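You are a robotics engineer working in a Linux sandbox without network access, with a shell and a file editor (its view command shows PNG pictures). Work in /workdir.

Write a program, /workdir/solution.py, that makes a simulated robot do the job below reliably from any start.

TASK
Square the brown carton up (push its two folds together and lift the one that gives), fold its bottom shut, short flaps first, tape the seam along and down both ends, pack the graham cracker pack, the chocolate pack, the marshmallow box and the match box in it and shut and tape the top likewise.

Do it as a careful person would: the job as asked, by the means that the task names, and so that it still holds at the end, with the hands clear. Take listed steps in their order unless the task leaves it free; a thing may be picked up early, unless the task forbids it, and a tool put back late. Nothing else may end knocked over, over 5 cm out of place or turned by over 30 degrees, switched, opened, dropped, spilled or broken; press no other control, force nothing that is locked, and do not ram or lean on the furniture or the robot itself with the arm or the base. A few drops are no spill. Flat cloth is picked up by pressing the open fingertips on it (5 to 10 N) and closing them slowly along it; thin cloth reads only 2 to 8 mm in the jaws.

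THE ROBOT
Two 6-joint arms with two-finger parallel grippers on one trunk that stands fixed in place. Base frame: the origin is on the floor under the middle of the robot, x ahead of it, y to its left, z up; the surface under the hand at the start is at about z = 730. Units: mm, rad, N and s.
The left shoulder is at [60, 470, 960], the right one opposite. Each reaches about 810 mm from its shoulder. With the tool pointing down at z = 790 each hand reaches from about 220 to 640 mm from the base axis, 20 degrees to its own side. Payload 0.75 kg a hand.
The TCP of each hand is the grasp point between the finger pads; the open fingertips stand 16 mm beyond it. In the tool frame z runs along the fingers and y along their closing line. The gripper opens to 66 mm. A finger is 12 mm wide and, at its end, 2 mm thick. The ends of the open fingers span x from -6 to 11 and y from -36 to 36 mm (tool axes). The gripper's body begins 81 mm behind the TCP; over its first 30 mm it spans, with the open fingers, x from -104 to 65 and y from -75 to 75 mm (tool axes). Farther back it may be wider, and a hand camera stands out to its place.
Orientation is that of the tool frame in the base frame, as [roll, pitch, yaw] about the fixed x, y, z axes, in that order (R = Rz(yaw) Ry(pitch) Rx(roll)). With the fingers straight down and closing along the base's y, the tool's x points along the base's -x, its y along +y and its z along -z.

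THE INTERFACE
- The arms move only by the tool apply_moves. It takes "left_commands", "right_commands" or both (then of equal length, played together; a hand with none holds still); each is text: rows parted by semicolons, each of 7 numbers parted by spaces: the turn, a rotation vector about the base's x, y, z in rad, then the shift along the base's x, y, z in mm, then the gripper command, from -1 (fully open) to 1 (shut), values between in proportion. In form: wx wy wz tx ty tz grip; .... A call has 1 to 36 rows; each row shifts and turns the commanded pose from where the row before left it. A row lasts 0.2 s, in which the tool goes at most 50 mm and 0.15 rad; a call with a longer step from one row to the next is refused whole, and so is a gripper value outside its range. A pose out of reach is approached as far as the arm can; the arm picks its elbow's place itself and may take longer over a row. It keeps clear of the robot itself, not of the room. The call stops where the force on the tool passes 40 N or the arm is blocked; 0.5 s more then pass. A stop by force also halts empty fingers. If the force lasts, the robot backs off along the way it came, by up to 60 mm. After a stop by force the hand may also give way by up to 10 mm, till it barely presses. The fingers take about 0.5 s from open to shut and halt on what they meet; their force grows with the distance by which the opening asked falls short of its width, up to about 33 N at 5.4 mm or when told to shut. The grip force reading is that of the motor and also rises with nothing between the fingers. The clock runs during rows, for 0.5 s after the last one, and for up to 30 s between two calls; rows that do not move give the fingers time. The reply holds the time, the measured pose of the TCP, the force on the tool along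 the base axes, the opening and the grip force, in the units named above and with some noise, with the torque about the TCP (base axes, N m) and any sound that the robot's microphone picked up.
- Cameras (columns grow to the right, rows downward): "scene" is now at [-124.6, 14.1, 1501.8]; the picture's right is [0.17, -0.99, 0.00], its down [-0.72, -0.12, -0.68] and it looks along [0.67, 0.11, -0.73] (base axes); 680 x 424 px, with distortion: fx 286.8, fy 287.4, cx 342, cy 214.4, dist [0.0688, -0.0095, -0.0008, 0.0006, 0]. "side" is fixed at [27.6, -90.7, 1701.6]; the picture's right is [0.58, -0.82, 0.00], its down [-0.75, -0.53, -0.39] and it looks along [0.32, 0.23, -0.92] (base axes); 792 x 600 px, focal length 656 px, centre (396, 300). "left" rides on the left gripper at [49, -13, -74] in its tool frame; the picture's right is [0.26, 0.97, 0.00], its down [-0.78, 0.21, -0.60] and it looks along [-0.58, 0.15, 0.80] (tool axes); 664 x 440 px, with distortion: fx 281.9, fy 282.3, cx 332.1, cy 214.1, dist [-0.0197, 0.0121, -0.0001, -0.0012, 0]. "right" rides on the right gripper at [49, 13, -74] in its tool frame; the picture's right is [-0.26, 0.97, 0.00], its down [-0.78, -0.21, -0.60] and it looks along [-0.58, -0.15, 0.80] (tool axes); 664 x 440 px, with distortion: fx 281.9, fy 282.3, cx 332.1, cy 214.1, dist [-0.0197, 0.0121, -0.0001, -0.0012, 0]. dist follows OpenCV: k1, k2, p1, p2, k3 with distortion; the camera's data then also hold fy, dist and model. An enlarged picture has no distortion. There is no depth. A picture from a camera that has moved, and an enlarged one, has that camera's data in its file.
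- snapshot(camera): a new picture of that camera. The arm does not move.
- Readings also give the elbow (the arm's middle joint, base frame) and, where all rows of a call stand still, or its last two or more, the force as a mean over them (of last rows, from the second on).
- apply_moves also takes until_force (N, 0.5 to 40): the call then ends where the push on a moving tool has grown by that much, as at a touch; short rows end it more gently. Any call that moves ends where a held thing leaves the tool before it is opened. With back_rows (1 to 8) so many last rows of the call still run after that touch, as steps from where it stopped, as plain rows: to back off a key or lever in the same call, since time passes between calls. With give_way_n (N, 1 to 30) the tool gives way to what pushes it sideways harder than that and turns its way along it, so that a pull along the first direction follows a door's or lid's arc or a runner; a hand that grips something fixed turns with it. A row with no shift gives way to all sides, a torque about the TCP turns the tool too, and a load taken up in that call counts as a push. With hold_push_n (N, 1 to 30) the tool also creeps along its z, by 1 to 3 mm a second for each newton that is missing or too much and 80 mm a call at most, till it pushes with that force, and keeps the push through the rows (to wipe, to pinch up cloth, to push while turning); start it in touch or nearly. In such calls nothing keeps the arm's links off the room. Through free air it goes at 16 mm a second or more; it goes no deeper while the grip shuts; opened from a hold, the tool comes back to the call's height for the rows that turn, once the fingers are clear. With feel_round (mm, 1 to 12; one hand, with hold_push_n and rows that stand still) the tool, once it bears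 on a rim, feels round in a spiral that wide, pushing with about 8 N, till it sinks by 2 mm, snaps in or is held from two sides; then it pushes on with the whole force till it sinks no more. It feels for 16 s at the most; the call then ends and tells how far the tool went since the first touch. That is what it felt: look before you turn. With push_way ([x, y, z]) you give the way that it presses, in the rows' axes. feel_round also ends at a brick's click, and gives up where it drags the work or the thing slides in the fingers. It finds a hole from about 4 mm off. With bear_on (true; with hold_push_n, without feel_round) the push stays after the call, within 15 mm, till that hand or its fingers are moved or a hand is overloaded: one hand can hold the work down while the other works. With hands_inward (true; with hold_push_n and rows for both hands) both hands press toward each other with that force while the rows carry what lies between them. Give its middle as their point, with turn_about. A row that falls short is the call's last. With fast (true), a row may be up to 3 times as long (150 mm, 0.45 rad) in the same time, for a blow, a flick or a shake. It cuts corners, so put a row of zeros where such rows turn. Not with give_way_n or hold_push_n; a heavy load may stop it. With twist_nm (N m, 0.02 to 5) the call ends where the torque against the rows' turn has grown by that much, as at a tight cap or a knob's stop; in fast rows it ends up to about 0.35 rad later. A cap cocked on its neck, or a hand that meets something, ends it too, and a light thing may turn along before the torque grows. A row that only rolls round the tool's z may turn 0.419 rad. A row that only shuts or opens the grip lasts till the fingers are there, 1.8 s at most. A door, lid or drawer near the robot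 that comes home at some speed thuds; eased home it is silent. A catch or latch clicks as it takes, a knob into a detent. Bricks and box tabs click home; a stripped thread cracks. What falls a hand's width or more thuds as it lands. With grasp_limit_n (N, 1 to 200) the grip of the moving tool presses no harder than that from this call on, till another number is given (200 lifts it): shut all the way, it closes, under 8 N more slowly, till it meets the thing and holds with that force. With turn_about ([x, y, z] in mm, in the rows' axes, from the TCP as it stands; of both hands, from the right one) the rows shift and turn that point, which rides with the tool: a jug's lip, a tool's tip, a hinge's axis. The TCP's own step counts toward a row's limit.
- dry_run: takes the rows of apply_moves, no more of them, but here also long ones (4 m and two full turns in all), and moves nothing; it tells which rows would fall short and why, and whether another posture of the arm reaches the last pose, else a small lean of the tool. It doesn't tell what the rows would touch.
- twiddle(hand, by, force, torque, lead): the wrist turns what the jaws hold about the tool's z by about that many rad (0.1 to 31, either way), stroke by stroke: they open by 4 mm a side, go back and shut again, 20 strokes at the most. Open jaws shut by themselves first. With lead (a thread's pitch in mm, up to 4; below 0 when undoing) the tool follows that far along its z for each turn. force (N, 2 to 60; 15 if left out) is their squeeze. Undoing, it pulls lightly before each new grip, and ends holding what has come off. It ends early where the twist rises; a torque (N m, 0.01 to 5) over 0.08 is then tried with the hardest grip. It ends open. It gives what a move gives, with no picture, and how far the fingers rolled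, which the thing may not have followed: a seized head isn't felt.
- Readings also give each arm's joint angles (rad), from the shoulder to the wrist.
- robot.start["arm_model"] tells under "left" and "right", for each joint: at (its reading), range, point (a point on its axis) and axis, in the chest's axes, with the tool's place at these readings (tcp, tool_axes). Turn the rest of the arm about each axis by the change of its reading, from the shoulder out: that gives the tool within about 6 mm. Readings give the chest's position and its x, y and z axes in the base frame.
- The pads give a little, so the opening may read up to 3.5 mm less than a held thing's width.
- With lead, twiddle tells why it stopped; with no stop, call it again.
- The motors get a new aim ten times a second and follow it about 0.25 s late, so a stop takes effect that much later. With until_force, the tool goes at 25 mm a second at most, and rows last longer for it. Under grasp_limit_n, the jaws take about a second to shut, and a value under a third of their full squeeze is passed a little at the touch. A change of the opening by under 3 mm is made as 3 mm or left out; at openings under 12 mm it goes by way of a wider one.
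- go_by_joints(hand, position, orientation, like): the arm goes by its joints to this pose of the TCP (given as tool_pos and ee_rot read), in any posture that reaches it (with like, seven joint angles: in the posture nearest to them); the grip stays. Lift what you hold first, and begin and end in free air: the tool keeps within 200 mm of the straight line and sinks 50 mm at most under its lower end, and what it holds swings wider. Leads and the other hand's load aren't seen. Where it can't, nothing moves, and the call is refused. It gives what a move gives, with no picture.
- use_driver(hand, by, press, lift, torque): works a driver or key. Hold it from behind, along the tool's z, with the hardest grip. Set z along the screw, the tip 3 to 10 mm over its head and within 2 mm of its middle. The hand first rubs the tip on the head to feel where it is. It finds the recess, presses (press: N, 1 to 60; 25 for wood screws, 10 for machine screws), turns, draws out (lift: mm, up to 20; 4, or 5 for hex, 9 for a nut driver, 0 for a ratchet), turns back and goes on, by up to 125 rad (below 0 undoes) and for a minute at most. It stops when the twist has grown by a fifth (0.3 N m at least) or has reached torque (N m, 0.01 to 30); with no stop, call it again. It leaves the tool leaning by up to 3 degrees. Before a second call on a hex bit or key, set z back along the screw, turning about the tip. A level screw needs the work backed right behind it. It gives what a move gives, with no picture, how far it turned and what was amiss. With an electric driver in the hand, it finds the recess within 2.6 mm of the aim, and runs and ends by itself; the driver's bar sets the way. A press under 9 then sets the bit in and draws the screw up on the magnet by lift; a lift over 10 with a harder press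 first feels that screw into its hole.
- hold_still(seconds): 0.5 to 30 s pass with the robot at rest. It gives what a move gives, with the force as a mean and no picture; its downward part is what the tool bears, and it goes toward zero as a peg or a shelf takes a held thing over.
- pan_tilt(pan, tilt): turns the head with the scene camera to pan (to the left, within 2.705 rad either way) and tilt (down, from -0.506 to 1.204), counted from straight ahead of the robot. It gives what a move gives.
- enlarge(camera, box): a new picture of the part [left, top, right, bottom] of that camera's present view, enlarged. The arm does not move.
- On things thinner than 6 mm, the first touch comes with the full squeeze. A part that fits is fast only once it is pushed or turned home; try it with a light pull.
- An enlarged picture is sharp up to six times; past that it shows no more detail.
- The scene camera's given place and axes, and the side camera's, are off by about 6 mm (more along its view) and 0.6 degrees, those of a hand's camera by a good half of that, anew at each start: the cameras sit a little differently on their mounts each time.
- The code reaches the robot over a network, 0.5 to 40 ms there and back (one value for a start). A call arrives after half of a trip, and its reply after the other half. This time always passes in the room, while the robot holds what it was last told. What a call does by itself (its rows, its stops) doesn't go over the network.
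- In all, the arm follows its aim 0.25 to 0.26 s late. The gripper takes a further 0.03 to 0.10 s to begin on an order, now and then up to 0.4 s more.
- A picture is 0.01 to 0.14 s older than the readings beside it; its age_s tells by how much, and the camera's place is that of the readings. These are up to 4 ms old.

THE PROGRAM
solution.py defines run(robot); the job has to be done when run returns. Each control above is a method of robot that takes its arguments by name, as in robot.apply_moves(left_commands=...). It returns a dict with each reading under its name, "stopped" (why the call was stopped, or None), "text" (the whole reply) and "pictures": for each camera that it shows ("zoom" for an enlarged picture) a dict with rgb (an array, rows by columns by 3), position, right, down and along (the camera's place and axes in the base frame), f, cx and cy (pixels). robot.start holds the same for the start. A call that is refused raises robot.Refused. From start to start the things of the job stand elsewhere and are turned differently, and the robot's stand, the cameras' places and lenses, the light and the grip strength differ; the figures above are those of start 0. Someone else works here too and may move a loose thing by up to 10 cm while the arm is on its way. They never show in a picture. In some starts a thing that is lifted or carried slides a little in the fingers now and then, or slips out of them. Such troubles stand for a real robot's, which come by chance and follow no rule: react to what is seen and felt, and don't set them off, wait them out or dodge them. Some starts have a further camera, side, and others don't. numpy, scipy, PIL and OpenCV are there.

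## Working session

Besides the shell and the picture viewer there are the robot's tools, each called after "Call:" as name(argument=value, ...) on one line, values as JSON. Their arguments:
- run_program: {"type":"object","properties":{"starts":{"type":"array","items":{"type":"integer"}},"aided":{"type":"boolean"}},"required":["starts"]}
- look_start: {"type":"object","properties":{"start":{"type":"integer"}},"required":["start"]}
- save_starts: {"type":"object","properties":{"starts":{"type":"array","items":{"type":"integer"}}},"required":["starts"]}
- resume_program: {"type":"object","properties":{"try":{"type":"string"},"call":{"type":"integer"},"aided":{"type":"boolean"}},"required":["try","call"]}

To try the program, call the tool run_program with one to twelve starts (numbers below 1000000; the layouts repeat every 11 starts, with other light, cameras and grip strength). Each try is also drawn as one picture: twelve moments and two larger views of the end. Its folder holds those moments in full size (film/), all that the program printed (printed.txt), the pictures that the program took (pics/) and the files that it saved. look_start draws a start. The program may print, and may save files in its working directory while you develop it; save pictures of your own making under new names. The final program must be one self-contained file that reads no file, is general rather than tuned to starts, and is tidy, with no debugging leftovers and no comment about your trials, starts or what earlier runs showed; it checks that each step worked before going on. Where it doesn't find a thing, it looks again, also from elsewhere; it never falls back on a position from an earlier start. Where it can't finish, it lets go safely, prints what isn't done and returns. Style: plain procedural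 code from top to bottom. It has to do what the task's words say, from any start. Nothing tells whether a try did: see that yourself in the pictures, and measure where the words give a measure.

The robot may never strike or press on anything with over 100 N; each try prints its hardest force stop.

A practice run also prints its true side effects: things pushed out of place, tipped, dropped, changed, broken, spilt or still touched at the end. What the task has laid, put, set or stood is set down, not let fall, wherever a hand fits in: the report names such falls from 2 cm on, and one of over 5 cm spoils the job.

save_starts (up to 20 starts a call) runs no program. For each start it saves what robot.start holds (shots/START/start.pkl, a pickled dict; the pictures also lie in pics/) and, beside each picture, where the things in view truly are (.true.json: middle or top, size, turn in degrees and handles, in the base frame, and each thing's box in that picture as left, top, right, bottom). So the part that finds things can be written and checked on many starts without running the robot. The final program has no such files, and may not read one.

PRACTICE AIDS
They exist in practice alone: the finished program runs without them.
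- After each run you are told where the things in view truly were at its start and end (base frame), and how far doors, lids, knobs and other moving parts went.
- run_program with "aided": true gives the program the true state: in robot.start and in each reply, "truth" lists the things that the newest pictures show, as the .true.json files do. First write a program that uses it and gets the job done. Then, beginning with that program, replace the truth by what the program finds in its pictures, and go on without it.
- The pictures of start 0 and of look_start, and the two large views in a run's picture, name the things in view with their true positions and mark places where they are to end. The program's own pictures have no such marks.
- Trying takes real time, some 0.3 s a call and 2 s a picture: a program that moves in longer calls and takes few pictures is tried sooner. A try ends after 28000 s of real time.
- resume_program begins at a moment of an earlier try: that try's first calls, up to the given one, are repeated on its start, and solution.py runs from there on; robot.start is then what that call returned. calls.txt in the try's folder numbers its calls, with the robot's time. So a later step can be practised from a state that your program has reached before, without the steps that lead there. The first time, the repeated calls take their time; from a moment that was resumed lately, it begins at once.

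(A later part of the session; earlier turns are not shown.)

```bash
cd /workdir; cat src/1kin.py src/2core.py
```

```text
import cv2
import numpy as np
from scipy.optimize import least_squares
from scipy.spatial.transform import Rotation

HANDS = ('left', 'right')
X, Y, Z = np.eye(3)
SHOULDER = {'left': np.array([60., 470., 960.]), 'right': np.array([60., -470., 960.])}
JOINT_SIGN = {'left': np.array([-1, 1, 1, -1, 1, -1]), 'right': np.ones(6)}
JOINT_LOW = np.array([-3.03, -1.79, 0.06, -3.03, -1.81, -3.03])
JOINT_HIGH = np.array([3.03, 1.20, 3.08, 3.03, 2.17, 3.03])
UPPER_ARM, ELBOW_LEAN, FOREARM, WRIST = 305.85, 0.196, 300., 199.7
TIP = 16.
DECK_FRONT, DECK_TOP = 190., 836.
HAND_HULL = np.array([[0, 34, 16], [0, -34, 16], [0, 75, -90], [0, -75, -90], [-104, 0, -100], [65, 0, -85],
                      [0, 35, -200], [0, -35, -200], [35, 0, -200], [-35, 0, -200]], float)
HAND_POINTS = np.array([a + (b - a) * t for a in HAND_HULL for b in HAND_HULL for t in np.arange(0, 0.55, 0.1)])
TOOL_IN_WRIST = np.array([[0., 0., 1.], [0., 1., 0.], [-1., 0., 0.]])

joint_offset = {hand: np.zeros(6) for hand in HANDS}


def vec(*a):
    return np.array(a, float)


def unit(v):
    return np.asarray(v, float) / np.linalg.norm(v)


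def about(axis, angle):
    """Rotation by an angle in rad about a unit axis."""
    x, y, z = axis
    k = np.array([[0, -z, y], [z, 0, -x], [-y, x, 0]])
    return np.eye(3) + np.sin(angle) * k + (1 - np.cos(angle)) * k @ k


def turn(axis, degrees):
    return about(axis, np.radians(degrees))


def rotvec(R):
    return Rotation.from_matrix(R).as_rotvec()


def rotation(v):
    return cv2.Rodrigues(np.asarray(v, float))[0]


def wrap(a):
    return (a + np.pi) % (2 * np.pi) - np.pi


def forward(hand, q):
    upper = about(Z, q[0]) @ about(Y, q[1] + ELBOW_LEAN)
    fore = about(Z, q[0]) @ about(Y, q[1] + q[2] - np.pi / 2)
    R = fore @ about(X, q[3]) @ about(Y, q[4]) @ about(X, q[5]) @ TOOL_IN_WRIST
    return SHOULDER[hand] + UPPER_ARM * upper[:, 2] + FOREARM * fore[:, 0] + WRIST * R[:, 2], R


def on_deck(points):
    return np.any((points[:, 0] < DECK_FRONT) & (points[:, 2] < DECK_TOP))


def inverse(hand, p, R, like):
    """Joint angles for a pose, in the posture nearest to `like`; None where there are none."""
    w = p - WRIST * R[:, 2] - SHOULDER[hand]
    d = np.linalg.norm(w)
    if not 120 < d < UPPER_ARM + FOREARM - 3 or on_deck(p + HAND_HULL @ R.T):
        return None
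    heading = np.arctan2(w[1], w[0])
    lean = np.arctan2(np.hypot(w[0], w[1]), w[2])
    at_shoulder = np.arccos((UPPER_ARM ** 2 + d * d - FOREARM ** 2) / (2 * UPPER_ARM * d))
    at_elbow = np.arccos((UPPER_ARM ** 2 + FOREARM ** 2 - d * d) / (2 * UPPER_ARM * FOREARM))
    q1 = lean - at_shoulder - ELBOW_LEAN
    q2 = np.pi - at_elbow + ELBOW_LEAN
    M = (about(Z, heading) @ about(Y, q1 + q2 - np.pi / 2)).T @ R @ TOOL_IN_WRIST.T
    q4 = np.arccos(np.clip(M[0, 0], -1, 1))
    q3, q5 = np.arctan2(M[1, 0], -M[2, 0]), np.arctan2(M[0, 1], M[0, 2])
    q = vec(heading, q1, q2, q3, q4, q5)
    if like is not None:
        wrists = [like[3:] + wrap(wrist - like[3:]) for wrist in (q[3:], vec(q3 + np.pi, -q4, q5 + np.pi))]
        q[3:] = min(wrists, key=lambda wrist: np.abs(wrist - like[3:]).sum())
    motors = q - joint_offset[hand]
    return q if np.all(motors > JOINT_LOW) and np.all(motors < JOINT_HIGH) else None


def follow(hand, tips, R, q):
    """The next posture on a path; where the wrist is nearly straight, the tool may lean a little off."""
    wanted = R
    for _ in range(4):
        reached = inverse(hand, tips - TIP * R[:, 2], R, q)
        if reached is None or abs(reached[3] - q[3]) < 0.3:
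            break
        roll = q[3] + np.clip(reached[3] - q[3], -0.2, 0.2)
        fore = about(Z, reached[0]) @ about(Y, reached[1] + reached[2] - np.pi / 2) @ about(X, roll)
        bend = np.arctan2(-fore[:, 2] @ wanted[:, 2], fore[:, 0] @ wanted[:, 2])
        rest = (fore @ about(Y, bend)).T @ wanted @ TOOL_IN_WRIST.T
        R = fore @ about(Y, bend) @ about(X, np.arctan2(rest[2, 1], rest[1, 1])) @ TOOL_IN_WRIST
    if reached is None or np.abs(reached - q).max() > 0.5 or R[:, 2] @ wanted[:, 2] < 0.99:
        return None
    return reached


# ---------------------------------------------------------------- moving the arms

TABLE, LEAFLET_FOOT = 730., 590.
DOWN = np.diag([-1., 1., -1.])
state = {}


class Trouble(Exception):
    """A step cannot be done."""


def need(condition, trouble):
    if not condition:
        raise Trouble(trouble)


def frame(z, y):
    """Tool orientation with the fingers along z, closing as nearly along y as can be."""
    z = unit(z)
    y = unit(y - z * (y @ z))
    return np.column_stack([np.cross(y, z), y, z])


def leaning(toward, degrees):
    """Finger direction: down, with the tips ahead in a level direction."""
    return -Z * np.cos(np.radians(degrees)) + toward * np.sin(np.radians(degrees))


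def read_pose(hand):
    """The TCP's pose as the motors tell it."""
    reading = state['reading']
    return np.array(reading[hand + '_tool_pos']), Rotation.from_euler('xyz', reading[hand + '_ee_rot']).as_matrix()


def read_joints(hand):
    rough = np.array(state['reading'][hand + '_joint angles'])[[0, 1, 3, 4, 5, 6]] * JOINT_SIGN[hand]
    fine = inverse(hand, *read_pose(hand), rough)
    return rough if fine is None or np.abs(fine - rough).max() > 0.01 else fine


def joints(hand):
    return read_joints(hand) + joint_offset[hand]


def tip_pose(hand):
    """Where the fingertips' end is, and the tool's orientation."""
    p, R = forward(hand, joints(hand))
    return p + TIP * R[:, 2], R


def tip(hand):
    return tip_pose(hand)[0]


def force(hand):
    return np.array(state['reading'][hand + '_contact_force'])


def gap(hand):
    return state['reading'][hand + '_finger_gap']


def aim(hand):
    """The fingertip pose that the hand was last sent to."""
    p, R = forward(hand, state[hand]['q'])
    return p + TIP * R[:, 2], R


def lag(hand):
    """How far the fingertips are held back from their aim."""
    return aim(hand)[0] - tip(hand)


def with_play(hand):
    """The joint command that brings a joint to its aim against friction and sag."""
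    arm = state[hand]
    q = arm['q']
    p, R = forward(hand, q)
    elbow = UPPER_ARM * np.sin(q[1] + ELBOW_LEAN) / 100
    load = np.linalg.norm((p - 100 * R[:, 2] - SHOULDER[hand])[:2]) / 100
    up = vec(3.5, 11.5 - 4.9 * elbow - 0.4 * load, -1.5, 4, 10, 4) / 1000
    down = vec(-3, -9.5 - 6.5 * elbow - 4 * load, -19, -4, 0, -4) / 1000
    command = q - joint_offset[hand] + arm['trim'] + (up + down) / 2 + arm['way'] * (up - down) / 2
    return np.clip(command, JOINT_LOW, JOINT_HIGH)


def next_rows(hands):
    """The rows that take the hands' commanded poses to their joint commands."""
    steps = {}
    for hand in hands:
        arm = state[hand]
        p, R = forward(hand, with_play(hand))
        steps[hand] = np.r_[rotvec(R @ arm['sent'][1].T), p - arm['sent'][0]]
        arm['sent'] = p, R
    count = 1 + int(max(max(np.linalg.norm(s[:3]) / 0.148, np.linalg.norm(s[3:]) / 49) for s in steps.values()))
    return {hand: [' '.join('%.5f' % v for v in np.r_[s / count, np.clip(1 - state[hand]['gap'] / 33, -1, 1)])] * count
            for hand, s in steps.items()}


def take_over(hand):
    """Give the hand a known commanded pose, where it has come to rest."""
    p, R = read_pose(hand)
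    p = p + 3 * Z + 5 * X * on_deck(p + HAND_POINTS @ R.T + 6 * X)
    try:
        state['reading'] = state['robot'].go_by_joints(hand=hand, position=list(p), orientation=list(state['reading'][hand + '_ee_rot']),
                                                       like=list(state['reading'][hand + '_joint angles']))
    except state['robot'].Refused:
        pass
    state[hand].update(q=joints(hand), way=np.zeros(6), trim=np.zeros(6), sent=(p, R))


def send(rows, **options):
    """Play rows for one or both hands; True unless the robot stopped them."""
    for first in range(0, len(next(iter(rows.values()))), 36):
        commands = {hand + '_commands': ';'.join(r[first:first + 36]) for hand, r in rows.items()}
        state['reading'] = state['robot'].apply_moves(**commands, **options)
        state['rips'] += sum(line.count('rip') for line in state['reading']['text'].splitlines() if line.startswith('heard'))
        if state['reading']['stopped'] or 'out of reach' in state['reading']['text']:
            note('   STOP', state['reading']['stopped'] or [l[:200] for l in state['reading']['text'].splitlines() if 'out of reach' in l], [np.round(joints(h), 2).tolist() for h in rows])
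            state['halted'] = state['reading']['stopped']
            for hand in HANDS:
                take_over(hand)
            return False
    return True


def plan(paths, step, start=None):
    """Joint angles, row by row, along straight lines through fingertip poses; None if out of reach."""
    q = {hand: state[hand]['q'] if start is None else start[hand] for hand in paths}
    planned = {hand: [] for hand in paths}
    for k in range(max(len(path) for path in paths.values())):
        legs, count = {}, 1
        for hand, path in paths.items():
            p, R = forward(hand, q[hand])
            p = p + TIP * R[:, 2]
            goal, attitude = path[min(k, len(path) - 1)]
            legs[hand] = p, R, goal - p, rotvec(attitude @ R.T)
            count = max(count, np.linalg.norm(goal - p) / step, np.linalg.norm(legs[hand][3]) * 330 / step)
        count = int(np.ceil(count - 1e-3))
        for hand, (p, R, shift, spin) in legs.items():
            for part in np.arange(1, count + 1) / count:
                attitude = rotation(spin * part) @ R
                reached = follow(hand, p + shift * part, attitude, q[hand])
                if reached is None:
                    note('   unreachable', hand, p + shift * part, attitude[:, 2], np.round(q[hand], 2).tolist()) if start is None and (step < 30 or len(paths) > 1) else 0
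                    return None
                q[hand] = reached
                planned[hand].append(reached)
    return planned


def play(planned, tries=3):
    """Go through planned postures; where the arm merely fell short of one, go on from the next."""
    rows = {hand: [] for hand in planned}
    for postures in zip(*planned.values()):
        for hand, q in zip(planned, postures):
            arm = state[hand]
            change = q - arm['q']
            arm['way'] = np.clip(arm['way'] + change / 0.001, -1, 1)
            arm['trim'] = arm['trim'] * np.exp(-np.abs(change).max() / 0.5)
            arm['q'] = q
        for hand, more in next_rows(planned).items():
            rows[hand] += more
    if send(rows):
        return True
    if state['halted'] or tries == 1:
        return False
    reached = np.argmin(sum(np.abs(np.array(planned[hand]) - joints(hand)).sum(axis=1) for hand in planned))
    return play({hand: postures[reached + 1:] or postures[-1:] for hand, postures in planned.items()}, tries - 1)


def move(left=None, right=None, step=30.):
    """Move one or both hands through fingertip poses (position, orientation), in step with each other."""
    paths = {hand: path if isinstance(path, list) else [path]
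             for hand, path in zip(HANDS, (left, right)) if path is not None}
    planned = plan(paths, step)
    need(planned, 'a pose is out of reach')
    return play(planned)


def go(hand, path, step=30.):
    return move(**{hand: path}, step=step)


def shift(hand, by, step=30.):
    p, R = aim(hand)
    return go(hand, (p + by, R), step)


def settle(*hands, within=1.0):
    """Trim the joint commands of free hands till the tips read where they were sent."""
    for _ in range(5):
        astray = [hand for hand in hands if np.linalg.norm(tip(hand) - aim(hand)[0]) > within]
        for hand in astray:
            arm = state[hand]
            error = np.clip(arm['q'] - joints(hand), -0.03, 0.03)
            off = np.abs(error) > vec(1, 1, 1.3, 3, 2.5, 8) * within / 1000
            onward = error * arm['way'] > 0
            arm['trim'] = arm['trim'] + off * error * np.where(onward, 0.9, 0.4)
            arm['way'] = np.where(off, np.sign(error), arm['way'])
        if not astray or not send(next_rows(astray)):
            return


def creep(ways, most, give=4., step=2., push=np.inf):
    """Advance hands, each along its own way, till they give or push that much; whether all did."""
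    free, going = {hand: force(hand) for hand in ways}, ways
    for _ in range(int(most / step)):
        if not move(**{hand: (aim(hand)[0] + step * way, aim(hand)[1]) for hand, way in going.items()}):
            return False
        going = {hand: way for hand, way in ways.items() if lag(hand) @ way < give and (free[hand] - force(hand)) @ way < push}
        if not going:
            return True
    return False


def raised(pose, height):
    return pose[0] + height * Z, pose[1]


def together(poses):
    """Paths for both hands from a list of poses for both."""
    return {hand: [pose[hand] for pose in poses] for hand in HANDS}


def jaws(left=None, right=None, **options):
    """Set the openings, in mm."""
    openings = {hand: opening for hand, opening in zip(HANDS, (left, right)) if opening is not None}
    for hand, opening in openings.items():
        state[hand]['gap'] = opening
    return send(next_rows(openings), **options)


def posture(hand, pose, like=None):
    """Joint angles for a fingertip pose, with the wrist bent its usual way; None if out of reach."""
    p, R = pose
    return inverse(hand, p - TIP * R[:, 2], R, like)


def ease(hand, pose):
    """How far, in rad, the joints are from their limits and the elbow from straight at a pose; 0 if out of reach."""
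    q = posture(hand, pose)
    return 0 if q is None else min((q - JOINT_LOW).min(), (JOINT_HIGH - q).min(), q[2] - 0.4)


def blend(start, goal):
    """Postures, row by row, along a line in joint space; while the wrist passes through straight, the other joints wait."""
    stops = [start, goal]
    if start[4] * goal[4] < 0:
        straight = start + (goal - start) * start[4] / (start[4] - goal[4])
        stops[1:1] = [np.r_[straight[:4], 0.25 * np.sign(q[4]), straight[5]] for q in stops]
    return [q for a, b in zip(stops, stops[1:])
            for q in np.linspace(a, b, 2 + int(np.abs((b - a) * vec(15, 15, 12, 8, 8, 8)).max()))[1:]]


def swing(hand, pose, like=None):
    """Go through free air to a fingertip pose, along a line in joint space."""
    goal = posture(hand, pose, like)
    need(goal is not None, 'a pose is out of reach')
    return play({hand: blend(state[hand]['q'], goal)})


def begin(robot):
    state.update(robot=robot, reading=robot.start, rips=0,
                 full={hand: [0, 0, *robot.start['pictures'][hand]['rgb'].shape[1::-1]] for hand in HANDS})
    for hand in HANDS:
        state[hand] = {'gap': 66. if gap(hand) > 63 else max(gap(hand) - 8, 0)}
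        take_over(hand)


def touches(bulk, points):
    """Whether any point is in or close to an upright block: the middle of its foot, its way and its extents."""
    middle, way, size = bulk
    local = (points - middle) @ np.column_stack([way, np.cross(Z, way), Z])
    return np.any(np.all(np.abs(local) < size + 12, axis=1))


def hand_points(hand, q):
    p, R = forward(hand, q)
    return p + HAND_POINTS @ R.T


def clear(hand, postures):
    """Whether the hand stays off the carton, and well above the table, in all these postures."""
    for q in postures:
        hull = hand_points(hand, q)
        if np.any(hull[:, 2] < TABLE + 68) or on_deck(hull):
            return False
        if np.any((hull[:, 0] > LEAFLET_FOOT + 0.7 * (hull[:, 2] - TABLE)) & (np.abs(hull[:, 1] + 90) < 300)):
            return False
        if 'bulk' in state and touches(state['bulk'], hull):
            return False
    return True


def climb(hand, q, height):
    """Postures that raise the hand from one by a height: straight up if it can, else from the shoulder."""
    p, R = forward(hand, q)
    planned = plan({hand: [(p + TIP * R[:, 2] + height * Z, R)]}, 30., {hand: q})
    return [q] + (planned[hand] if planned else blend(q, q - vec(0, height / 450, 0, 0, 0, 0)))


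def travel(hand, pose, like=None):
    """Go to a fingertip pose, over the carton and the things on the table."""
    goal = posture(hand, pose, like)
    need(goal is not None, 'a pose is out of reach')
    rises, sinks = ([climb(hand, q, height) if height else [q] for height in range(0, 300, 40)] for q in (state[hand]['q'], goal))
    for rise, sink in sorted(((a, b) for a in rises for b in sinks), key=lambda ends: len(ends[0]) + len(ends[1])):
        across = blend(rise[-1], sink[-1])
        if clear(hand, across):
            return need(play({hand: rise[1:] + across + sink[-2::-1]}), 'the %s hand was stopped on its way' % hand)
    raise Trouble('the %s hand finds no free way' % hand)
```

```bash
cd /workdir; cat src/3see.py; cat src/5things.py
```

```text
# ---------------------------------------------------------------- seeing

# hue from, hue to (degrees, counted on past 360), saturation from, saturation to, least brightness
COLOURS = {'card': (18, 48, 0.25, 0.64, 0.18), 'table': (60, 150, 0.09, 0.31, 0.11), 'paper': (0, 360, 0, 0.2, 0.5),
           'green': (70, 135, 0.35, 1, 0.12), 'purple': (250, 322, 0.25, 1, 0.12), 'pink': (322, 368, 0.18, 0.56, 0.25),
           'yellow': (35, 58, 0.62, 1, 0.2), 'red': (350, 374, 0.58, 1, 0.15), 'roll': (15, 36, 0.68, 1, 0.15),
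           'dull table': (60, 170, 0.07, 0.31, 0.11), 'shade': (40, 62, 0.09, 0.5, 0.11), 'inside': (12, 140, 0.3, 1, 0.02),
           'lit': (0, 360, 0, 1, 0)}
# Limits of brightness, against the table's.
LIGHT = {'dull table': (0, 1.33), 'shade': (0, 0.8), 'lit': (0.8, np.inf)}
TABLE_TINT = np.float32([0.894, 1, 0.793])
CORNERS = np.array([[x, y, z] for x in (-0.5, 0.5) for y in (-0.5, 0.5) for z in (-0.5, 0.5)])
MOUNT_SPREAD = {'left': vec(2.5, 2.5, 5, 0.005, 0.005, 0.005), 'right': vec(2.5, 2.5, 5, 0.005, 0.005, 0.005),
                'scene': vec(4, 4, 8, 0.008, 0.008, 0.008)}
OFFSET_SPREAD = np.radians([0.7, 0.5, 0.5, 2.5, 2, 2.5])
PLAN = np.stack(np.meshgrid(np.arange(150, 860, 2.), np.arange(-720, 560, 2.), [TABLE]), axis=-1)[:, :, 0]

LENGTH, WIDTH, HEIGHT, FLAP, BOARD = 230., 160., 100., 80., 3.5

mount_error = {camera: np.zeros(6) for camera in MOUNT_SPREAD}
balance = {}


def as_view(camera, picture):
    """A picture with its colours balanced on the table, and with what is needed to place its camera."""
    view = dict(picture, camera=camera, place=np.array(picture['position']),
                axes=np.column_stack([picture['right'], picture['down'], picture['along']]))
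    rgb = cv2.GaussianBlur(picture['rgb'].astype(np.float32) / 255, (0, 0), 0.8)
    hue, saturation, brightness = cv2.split(cv2.cvtColor(rgb, cv2.COLOR_RGB2HSV))
    table = rgb[(hue > 56) & (hue < 175) & (saturation > 0.08) & (saturation < 0.36) & (brightness > 0.15)]
    if len(table) > 0.05 * hue.size:
        balance[camera] = TABLE_TINT / np.median(table / table[:, 1:2], axis=0), np.median(table[:, 1])
    gain, view['level'] = balance.get(camera, (1, 0.4))
    view['hsv'] = cv2.cvtColor(rgb * gain, cv2.COLOR_RGB2HSV)
    if camera in HANDS:
        p, R = read_pose(camera)
        view.update(joints=read_joints(camera), place=R.T @ (view['place'] - p), axes=R.T @ view['axes'])
    return view


def eye(view):
    """The calibrated place and axes of the camera that took a view."""
    camera = view['camera']
    error = mount_error[camera]
    place, axes = view['place'] + view['axes'] @ error[:3], view['axes'] @ rotation(error[3:])
    if camera in HANDS:
        p, R = forward(camera, view['joints'] + joint_offset[camera])
        return p + R @ place, R @ axes
    return place, axes


def project(view, points):
    place, axes = eye(view)
    local = (points - place) @ axes
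    return local[..., :2] / np.maximum(local[..., 2:], 15) * view['f'] + vec(view['cx'], view['cy'])


def hand_view(hand):
    reply = state['robot'].enlarge(camera=hand, box=state['full'][hand])
    return as_view(hand, reply['pictures']['zoom'])


def scene_view(point, width):
    """An enlarged picture from the head, about `width` mm across at a point."""
    whole = state['scene']
    rows, columns = whole['rgb'].shape[:2]
    half = min(width * whole['f'] / np.linalg.norm(point - whole['place']), columns) / 2 * vec(1, rows / columns)
    middle = np.clip(project(whole, point), half, vec(columns, rows) - half)
    reply = state['robot'].enlarge(camera='scene', box=[int(v) for v in np.r_[middle - half, middle + half]])
    return as_view('scene', reply['pictures']['zoom'])


def sample(view, kind, points):
    """A picture's colours, as 'rgb' or 'hsv', at points."""
    pixels = np.clip(project(view, points), 0, np.array(view[kind].shape[1::-1]) - 1).astype(int)
    return view[kind][pixels[..., 1], pixels[..., 0]]


def mask(view, *colours):
    hue, saturation, brightness = cv2.split(view['hsv'])
    found = np.zeros(hue.shape, bool)
    for colour in colours:
        first, last, pale, strong, dark = COLOURS[colour]
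        dim, bright = vec(*LIGHT.get(colour, (0, np.inf))) * view['level']
        found |= (((hue - first) % 360 <= last - first) & (saturation >= pale) & (saturation <= strong)
                  & (brightness >= max(dark, dim)) & (brightness <= bright))
    return found.astype(np.uint8)


def tidied(cells, least, fill=1):
    """A mask without its specks and gaps."""
    cells = cv2.morphologyEx(cells, cv2.MORPH_OPEN, np.ones((least, least), np.uint8))
    return cv2.morphologyEx(cells, cv2.MORPH_CLOSE, np.ones((fill, fill), np.uint8))


def stretches(view, colours, area):
    """The patches of these colours that are larger than an area, in pixels."""
    _, labels, stats, _ = cv2.connectedComponentsWithStats(tidied(mask(view, *colours), 5))
    return ((labels > 0) & (stats[:, cv2.CC_STAT_AREA] > area)[labels]).astype(np.uint8)


def grown(cells, by):
    return cv2.dilate(cells, np.ones((1 + 2 * int(by),) * 2, np.uint8))


def border(outside, within, most):
    """Pixels where the outside of a thing ends, each with its outward direction."""
    rows, columns = np.nonzero(within & outside & grown(1 - outside, 1))
    keep = slice(None, None, 1 + len(rows) // most)
    rows, columns = rows[keep], columns[keep]
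    soft = cv2.GaussianBlur(outside.astype(np.float32), (0, 0), 2)
    outward = np.column_stack([cv2.Sobel(soft, -1, *order)[rows, columns] for order in ((1, 0), (0, 1))])
    outward /= np.linalg.norm(outward, axis=1, keepdims=True) + 1e-9
    return np.column_stack([columns, rows]) + 0.5 - 0.8 * outward, outward


def rim(view, colours, beyond=('table',), most=250, area=0, within=1):
    """The border of the colours beyond a thing, where it lies near the thing's own."""
    outside = stretches(view, beyond, area)
    return border(outside, within & grown(tidied(mask(view, *colours) & ~outside, 3), 4), most)


def off_outline(view, parts, pixels):
    """How far pixels lie outside the outline of convex parts, and which way that outline faces there."""
    distance, facing = np.full(len(pixels), np.inf), np.zeros((len(pixels), 2))
    for flat in project(view, np.asarray(parts)):
        corners = flat[cv2.convexHull(flat.astype(np.float32), returnPoints=False)[:, 0]]
        sides = np.roll(corners, -1, axis=0) - corners
        normals = sides[:, ::-1] * vec(1, -1) / (np.linalg.norm(sides, axis=1, keepdims=True) + 1e-9)
        beyond = pixels @ normals.T - (corners * normals).sum(axis=1)
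        nearer = beyond.max(axis=1) < distance
        distance[nearer], facing[nearer] = beyond.max(axis=1)[nearer], normals[beyond.argmax(axis=1)[nearer]]
    return distance, facing


def fit_outlines(rims, shapes, guess, spread, gates=(40, 15, 5, 2.5)):
    """Fit numbers to rims (view, shape's name, pixels, outward); shapes(numbers) gives the parts under each name.

    Returns the numbers, their uncertainty and how many pixels agree."""
    guess, spread = np.asarray(guess, float), np.asarray(spread, float)
    scaled = np.zeros(len(guess))
    for gate in gates:
        parts, kept = shapes(guess + spread * scaled), []
        for view, name, pixels, outward in rims:
            distance, facing = off_outline(view, parts[name], pixels)
            kept.append((view, name, pixels[(np.abs(distance) < gate) & ((facing * outward).sum(axis=1) > 0.7)]))

        def misses(numbers):
            parts = shapes(guess + spread * numbers)
            distance = np.concatenate([off_outline(view, parts[name], pixels)[0] for view, name, pixels in kept])
            return np.r_[np.sign(distance) * np.sqrt(np.log1p((5 * distance / gate) ** 2)) * gate / 15, numbers]

        solved = least_squares(misses, scaled, diff_step=None, max_nfev=12, ftol=1e-3, method='trf')
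        scaled = solved.x
    doubt = spread * np.sqrt(np.diag(np.linalg.inv(solved.jac.T @ solved.jac)))
    shapes(guess + spread * scaled)
    return guess + spread * scaled, doubt, sum(len(pixels) for _, _, pixels in kept)


def placed(parts, pose):
    """Parts given about a point on the table, put at a pose (x, y, yaw in degrees)."""
    return np.asarray(parts) @ turn(Z, pose[2]).T + vec(pose[0], pose[1], TABLE)


def slab(start, end, half):
    """A board that runs from one (x, z) to another, with its inner face there, `half` to either side in y."""
    along = unit(np.subtract(end, start))
    return [[x - along[1] * t, y, z + along[0] * t] for x, z in (start, end) for y in (-half, half) for t in (0, BOARD)]


def lying(angle):
    """The tube on its side, about its left fold, with the short walls at an angle to the table."""
    left, low, rise = vec(0, BOARD), vec(LENGTH, BOARD), WIDTH * vec(np.cos(np.radians(angle)), np.sin(np.radians(angle)))
    return [slab(low, left, 132.5), slab(left, left + rise, 128.5), slab(left + rise, low + rise, 132.5), slab(low + rise, low, 128.5)]


def block(size, middle=None):
    return CORNERS * size + (size[2] / 2 * Z if middle is None else middle)


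def silhouette(view, parts):
    inside = np.zeros(view['rgb'].shape[:2], np.uint8)
    for flat in project(view, np.asarray(parts)):
        cv2.fillConvexPoly(inside, cv2.convexHull(np.clip(flat, -5000, 5000).astype(np.int32)), 1)
    return inside


def share(view, parts, *colours):
    """How much of the parts' picture has one of these colours."""
    inside = silhouette(view, parts)
    return (cv2.medianBlur(mask(view, *colours), 9) & inside).sum() / max(inside.sum(), 1)


def mask_at(view, cells, grid):
    """A picture's mask at a grid of points; 0 where they are out of view."""
    pixels = (project(view, grid) - 0.5).astype(np.float32)
    return cv2.remap(cells, pixels[..., 0], pixels[..., 1], cv2.INTER_NEAREST)


def plan_view(view, colour, height):
    """In which cells of the plan a colour is seen, if it lies at a height above the table."""
    return mask_at(view, mask(view, colour), PLAN + height * Z)


def table_top(view, height=0):
    """The cells of the plan that have the table behind them."""
    cells = tidied(plan_view(view, 'table', height), 11)
    return cv2.fillConvexPoly(cells, cv2.convexHull(cv2.findNonZero(cells)), 1) if cells.any() else cells


def blobs(view, colour, height, fill=9, least=3):
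    """Patches of a colour on the table, the largest first, as (middle, long and short side, yaw of the long side)."""
    cells = tidied(tidied(plan_view(view, colour, height) & table_top(view, height), 3, fill), least)
    found = []
    for contour in sorted(cv2.findContours(cells, cv2.RETR_EXTERNAL, cv2.CHAIN_APPROX_SIMPLE)[0], key=cv2.contourArea)[::-1]:
        middle, sides, yaw = cv2.minAreaRect(contour)
        found.append((PLAN[0, 0, :2] + 2 * vec(*middle), 2 * max(sides), 2 * min(sides), yaw + 90 * (sides[1] > sides[0])))
    return found


def calibrate(views, flat):
    """Find the joints' offsets and the cameras' mounts from views of the flat carton; returns its pose."""
    def shapes(numbers):
        for k, hand in enumerate(HANDS):
            joint_offset[hand] = numbers[3 + 6 * k:9 + 6 * k]
        for k, camera in enumerate(MOUNT_SPREAD):
            mount_error[camera] = numbers[15 + 6 * k:21 + 6 * k]
        return {'flat': placed(lying(2), numbers)}

    rims = []
    for view in views:
        pixels, outward = rim(view, ('card',), most=5000)
        near = np.nonzero(np.abs(off_outline(view, placed(lying(2), flat), pixels)[0]) < 70)[0]
        rims.append((view, 'flat', pixels[near[::1 + len(near) // 140]], outward[near[::1 + len(near) // 140]]))
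    spread = np.r_[15, 15, 2, OFFSET_SPREAD, OFFSET_SPREAD, np.concatenate(list(MOUNT_SPREAD.values()))]
    return fit_outlines(rims, shapes, np.r_[flat, np.zeros(30)], spread, gates=(60, 30, 15, 8, 4, 2.5))


# ---------------------------------------------------------------- the gun and the packs on the table

PACKS = {'chocolate pack': ('purple', vec(125, 50, 26)), 'match box': ('yellow', vec(85, 48, 26)),
         'graham cracker pack': ('green', vec(125, 55, 40)), 'marshmallow box': ('pink', vec(105, 56, 42))}
HUB, ROLLER = vec(34.5, 7.5, 29), vec(141.5, -50.5, 29)
RING = [vec(np.cos(a), np.sin(a), 0) for a in np.linspace(0, 2 * np.pi, 20, endpoint=False)]
HANDLE = [[x, -18 + y * b, 29 + z * c] for x in (-152, -27) for b, c in ((11, 11), (5, 17)) for y in (-1, 1) for z in (-1, 1)]
# A model lists the colours, those it may border on and the convex parts of each of a thing's pieces.
GUN = [(('roll',), ('table', 'paper'), [[HUB + 54.5 * r + z * Z for r in RING for z in (-24, 24)]]),
       (('red',), ('roll',), [[HUB + 37 * r + z * Z for r in RING for z in (23, 24)]]),
       (('red',), ('table', 'card'), [HANDLE])]
GUN_DOCK, PACKING_STATION = vec(470, -455, 55), vec(375, -5, 0)
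# A grip is the fingertips' place and the tool's orientation in the thing's own frame.
SHOVE_GRIP = vec(-60, -18, 13), DOWN
WORK_GRIP = vec(-60, -18, 15), turn(Y, -45) @ DOWN @ turn(Z, 180)


def locate(model, view, guess):
    """The pose of a thing that lies near a guess; None if it is not there."""
    rims = []
    for k, (colours, beyond, parts) in enumerate(model):
        inside = silhouette(view, placed(parts, guess))
        rims.append((view, k, *rim(view, colours, beyond, area=0.4 * inside.sum() * ('lit' in colours), within=grown(inside, 40))))
    fits = [fit_outlines(rims, lambda pose: [placed(parts, pose) for *_, parts in model], guess + turn(Z, guess[2]) @ Y * aside, (20, 20, 10))
            for aside in (0, -7, 7)]
    pose, doubt, count = max(fits, key=lambda fit: fit[2])
    (colour, *_), _, body = model[-1]
    inside, own = silhouette(view, placed(body, pose)), tidied(mask(view, colour), 3)
    area = max(inside.sum(), 1)
    past_ends = silhouette(view, placed(np.array(body) * vec(1.35, 1, 1), pose)) & ~grown(inside, 2 + 0.03 * area ** 0.5)
    filled, spilt = (own & inside).sum() / area, (own & past_ends).sum() / area
    empty = (stretches(view, ('dull table',), 0.4 * area) & inside).sum() / area
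    note('   locate', view['camera'], colour, pose, doubt, count, np.round(100 * vec(filled, empty, spilt)))
    there = filled > 0.12 and empty < 0.18 and (spilt < 0.025 or model is GUN)
    outlined = doubt.max() < 3.5 and count > 50
    return pose if there and (outlined or model is not GUN and view['camera'] in HANDS and filled > 0.4) else None


def find_gun():
    for view in looks(vec(480, -420, TABLE), 700):
        patches = blobs(view, 'red', 45, fill=3)[:4]
        hubs = [middle for middle, long, short, _ in patches if 55 < short and long < 100]
        handles = [middle for middle, long, short, _ in patches if long > 70]
        for hub, handle in ((a, b) for a in hubs for b in handles if 80 < np.linalg.norm(a - b) < 170):
            yaw = np.degrees(np.arctan2(*(hub - handle)[::-1])) - 11
            pose = locate(GUN, view, np.r_[hub - (turn(Z, yaw) @ HUB)[:2], yaw])
            if pose is not None:
                return pose
    raise Trouble('the tape gun is not in sight')


def pack_model(name):
    colour, size = PACKS[name]
    return [((colour, 'lit'), ('dull table', 'shade'), [block(size)])]


def find_pack(name):
    """A pack's pose on the table, and the view that shows it."""
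    colour, size = PACKS[name]
    for view in looks(vec(440, 200, TABLE), 850):
        for middle, _, _, yaw in blobs(view, colour, size[2] / 2)[:2]:
            for more in (0, 30, -30, 90):
                pose = locate(pack_model(name), view, np.r_[middle, yaw + more])
                if pose is not None:
                    return pose, view
    raise Trouble('the %s is not in sight' % name)


def gripping(pose, grip, height=0.):
    return placed(grip[0], pose) + height * Z, turn(Z, pose[2]) @ grip[1]


def take(hand, model, pose, grip, width, squeeze, like=None):
    """Look closely at a thing, from ever nearer, and shut the fingers on it. Returns its pose."""
    jaws(**{hand: 66})
    for height in (110, 65, 80, 65):
        travel(hand, gripping(pose, grip, height), like)
        settle(hand)
        seen = locate(model, hand_view(hand), pose)
        if seen is not None:
            before, pose = pose, seen
            if height < 100 and np.abs(pose - before).max() < 4:
                break
    need(seen is not None, 'a thing is not where it was')
    go(hand, gripping(pose, grip, 36), step=15)
    settle(hand, within=0.7)
    for height in (24, 12, 0):
        need(go(hand, gripping(pose, grip, height), step=6) and lag(hand)[2] > -5, 'the fingers came down on something')
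    settle(hand)
    jaws(**{hand: 0}, grasp_limit_n=squeeze)
    rep('   took', hand)
    need(abs(gap(hand) - width) < 5, 'the fingers missed their grip')
    return pose


def let_go(hand, opening=66):
    jaws(**{hand: opening}, grasp_limit_n=FULL_SQUEEZE)
    shift(hand, 80 * Z, step=15)


def shove_gun(goal):
    """Slide the gun over the table to a pose, and note where it came from."""
    for _ in range(3):
        pose = find_gun()
        if 'gun home' in state and np.all(np.abs(pose - goal) < (20, 20, 8)):
            return
        pose = take('right', GUN, pose, SHOVE_GRIP, 22, FULL_SQUEEZE)
        note('   gun', pose, tr('tape gun'))
        state.setdefault('gun home', pose)
        go('right', [gripping(pose + (goal - pose) * part, SHOVE_GRIP, 1) for part in np.linspace(0, 1, 7)[1:]], step=12)
        settle('right', within=2)
        let_go('right')
        park('right')
    raise Trouble('the tape gun does not stay where it is put')


def in_reach(*poses):
    """Whether the left hand gets to these poses, and keeps off the robot's deck."""
    postures = (posture('left', pose) for pose in poses)
    return all(q is not None and not on_deck(hand_points('left', q - joint_offset['left']) - 3 * X) for q in postures)


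def pack_grips(pose, size, leans=(0,), rolls=(0,), bulk=None, lift=110):
    """Grips across a pack's width that the left hand can reach, clear of a bulk, the most upright first."""
    tilts = sorted(((lean, roll) for lean in leans for roll in rolls), key=lambda tilt: abs(tilt[0]) + 3 * abs(tilt[1]))
    attitudes = [turn(Y, lean) @ turn(X, roll) @ DOWN @ turn(Z, flip) for lean, roll in tilts for flip in (0, 180)]
    grips = [(vec(8 * R[0, 0], 0, min(size[2] - 14, 23 - 15 * abs(R[2, 1]))), R) for R in attitudes]
    farther = pose + 14 * unit(np.r_[pose[:2] - SHOULDER['left'][:2], 0])

    def usable(grip):
        p, R = gripping(pose, grip)
        return (in_reach(*(gripping(at, grip, height) for at in (farther, pose) for height in (0, lift)))
                and not (bulk and touches(bulk, p + (HAND_POINTS - TIP * Z) @ R.T)))

    return list(filter(usable, grips))


def fetching_grips(pose, size):
    return pack_grips(pose, size, range(-30, 31, 10), (0, -6, 6), state.get('bulk'))


def packing_grips(pose, size, margin=0):
    """Upright grips on a pack that keep the hand off the carton, as it stands open for packing."""
    bulk = placed(0 * Z, PACKING_STATION), X, vec(LENGTH / 2 + 5, WIDTH / 2 + 58, HEIGHT + FLAP) + margin
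    return pack_grips(pose, size, bulk=bulk, lift=175)


def best_spots(view, pose, size, spots, most):
    """Spots for a pack, near and free ones first, where other things take up at most that share of the room it needs."""
    free = cv2.medianBlur(mask(view, 'table'), 9) | grown(silhouette(view, placed([block(size)], pose)), 5)
    room = np.stack(np.meshgrid(*[np.linspace(-0.5, 0.5, 20)] * 2, [0]), axis=-1)[:, :, 0] * (size + vec(30, 36, 0))
    taken = [(spot, 1 - mask_at(view, free, placed(room, spot)).mean()) for spot in spots]
    return [spot for spot, part in sorted(taken, key=lambda item: np.linalg.norm(item[0] - pose) + 4000 * item[1]) if part <= most]


def slide(name, pose, view):
    """Press the shut fingertips on a pack that the jaws cannot get round, and draw it to where they can."""
    size = PACKS[name][1]

    def stroke(by, lean, flip):
        top = placed(size[2] * Z, pose) - 3 * unit(by)
        return [(p, frame(leaning(-unit(by), degrees), flip * by)) for p, degrees in ((top, lean), (top + by, min(lean, 28)))]

    spots = [pose + far * turn(Z, heading) @ X for far in (30, 50, 80, 120, 170) for heading in range(0, 360, 30)]
    shifts = (spot - pose for spot in best_spots(view, pose, size, spots, 1) if fetching_grips(0.2 * pose + 0.8 * spot, size))
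    strokes = (stroke(by, lean, flip) for by in shifts for lean in (35, 25, 45, 15, 53) for flip in (1, -1))
    start, end = next((ends for ends in strokes if in_reach(*(raised(at, height) for at in ends for height in (-12, 50)))), (None, None))
    need(start, 'there is no way to move the ' + name)
    note('   slide', end[0] - start[0], start[1][:, 2])
    jaws(left=0)
    travel('left', raised(start, 50))
    go('left', raised(start, 10))
    settle('left')
    if creep({'left': -Z}, 24, give=8, step=1.5, push=8):
        rep('   on it', 'left')
        go('left', raised(end, (aim('left')[0] - start[0])[2]), step=6)
    shift('left', 55 * Z)


def has_slid(name, grip):
    """Whether the left hand's camera shows a lifted pack well off its place in the fingers."""
    colour, size = PACKS[name]
    view, (p, R) = hand_view('left'), tip_pose('left')

    def held(numbers):
        return [[p + (block(size) - grip[0] + numbers[:3]) @ turn(Y, numbers[3]).T @ grip[1] @ R.T]]

    rims = [(view, 0, *border(1 - tidied(mask(view, colour), 3, 15), grown(silhouette(view, held(np.zeros(4))[0]), 80), 400))]
    fits = [fit_outlines(rims, held, (along, 0, 0, 0), (15, 2, 2, 15), (gate, 15, 5, 3)) for along in (0, -25, 25) for gate in (20, 80)]
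    along, _, _, pitch = max(fits, key=lambda fit: fit[2] - 0.4 * abs(fit[0][0]))[0]
    note('   in hand', along, pitch, [fit[2] for fit in fits], tr(name))
    return abs(along) > 11 or abs(pitch) > 12


def carry(name, grip, way):
    """Take a gripped pack through poses; if it slides in the fingers or meets something, put it back."""
    passed = [raised(aim('left'), 1)]
    for pose in way:
        planned = plan({'left': [pose]}, 5 if pose is way[-1] else 15)
        arrived = planned and play(planned)
        need(abs(gap('left') - PACKS[name][1][1]) < 6, 'the %s slipped from the fingers' % name)
        if not arrived or pose is way[0] and has_slid(name, grip):
            go('left', passed[::-1], step=10)
            raise Trouble('the %s did not get to its place' % name)
        passed.append(pose)
        settle('left', within=1.5)


def relay(name, pose, view):
    """Lift a pack to a free spot where it can be taken for packing."""
    size = PACKS[name][1]
    spots = [vec(x, y, pose[2] + (yaw - pose[2] + 90) % 180 - 90) for x in range(280, 620, 20) for y in range(170, 470, 20) for yaw in (0, 90)]
    spots = [spot for spot in best_spots(view, pose, size, spots, 0.04) if packing_grips(spot, size, 10)]
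    ways = ((grip, spot) for grip in fetching_grips(pose, size) for spot in spots
            if plan({'left': [gripping(pose, grip, 70), gripping(spot, grip, 70), gripping(spot, grip)]}, 30,
                    {'left': posture('left', gripping(pose, grip))}))
    grip, spot = next(ways, (None, None))
    need(grip, 'there is no free spot for the ' + name)
    pose = take('left', pack_model(name), pose, grip, size[1], PACK_SQUEEZE)
    note('   to', spot, 'grip', grip[1][:, 2])
    carry(name, grip, [gripping(pose, grip, 70)] + [gripping(spot, grip, height) for height in (70, 12, 1)])
    let_go('left')


def fetch(name):
    """A pack's pose, once it lies where it can be taken for packing: not in the carton's way, too far off or too near."""
    size = PACKS[name][1]
    for _ in range(6):
        pose, view = find_pack(name)
        note('  ', name, pose, tr(name))
        if packing_grips(pose, size):
            return pose
        if fetching_grips(pose, size):
            relay(name, pose, view)
        else:
            slide(name, pose, view)
        park('left')
    raise Trouble('the %s does not stay where it is put' % name)


def make_room():
    insist(shove_gun, GUN_DOCK)
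    for name in PACKS:
        insist(fetch, name)
```

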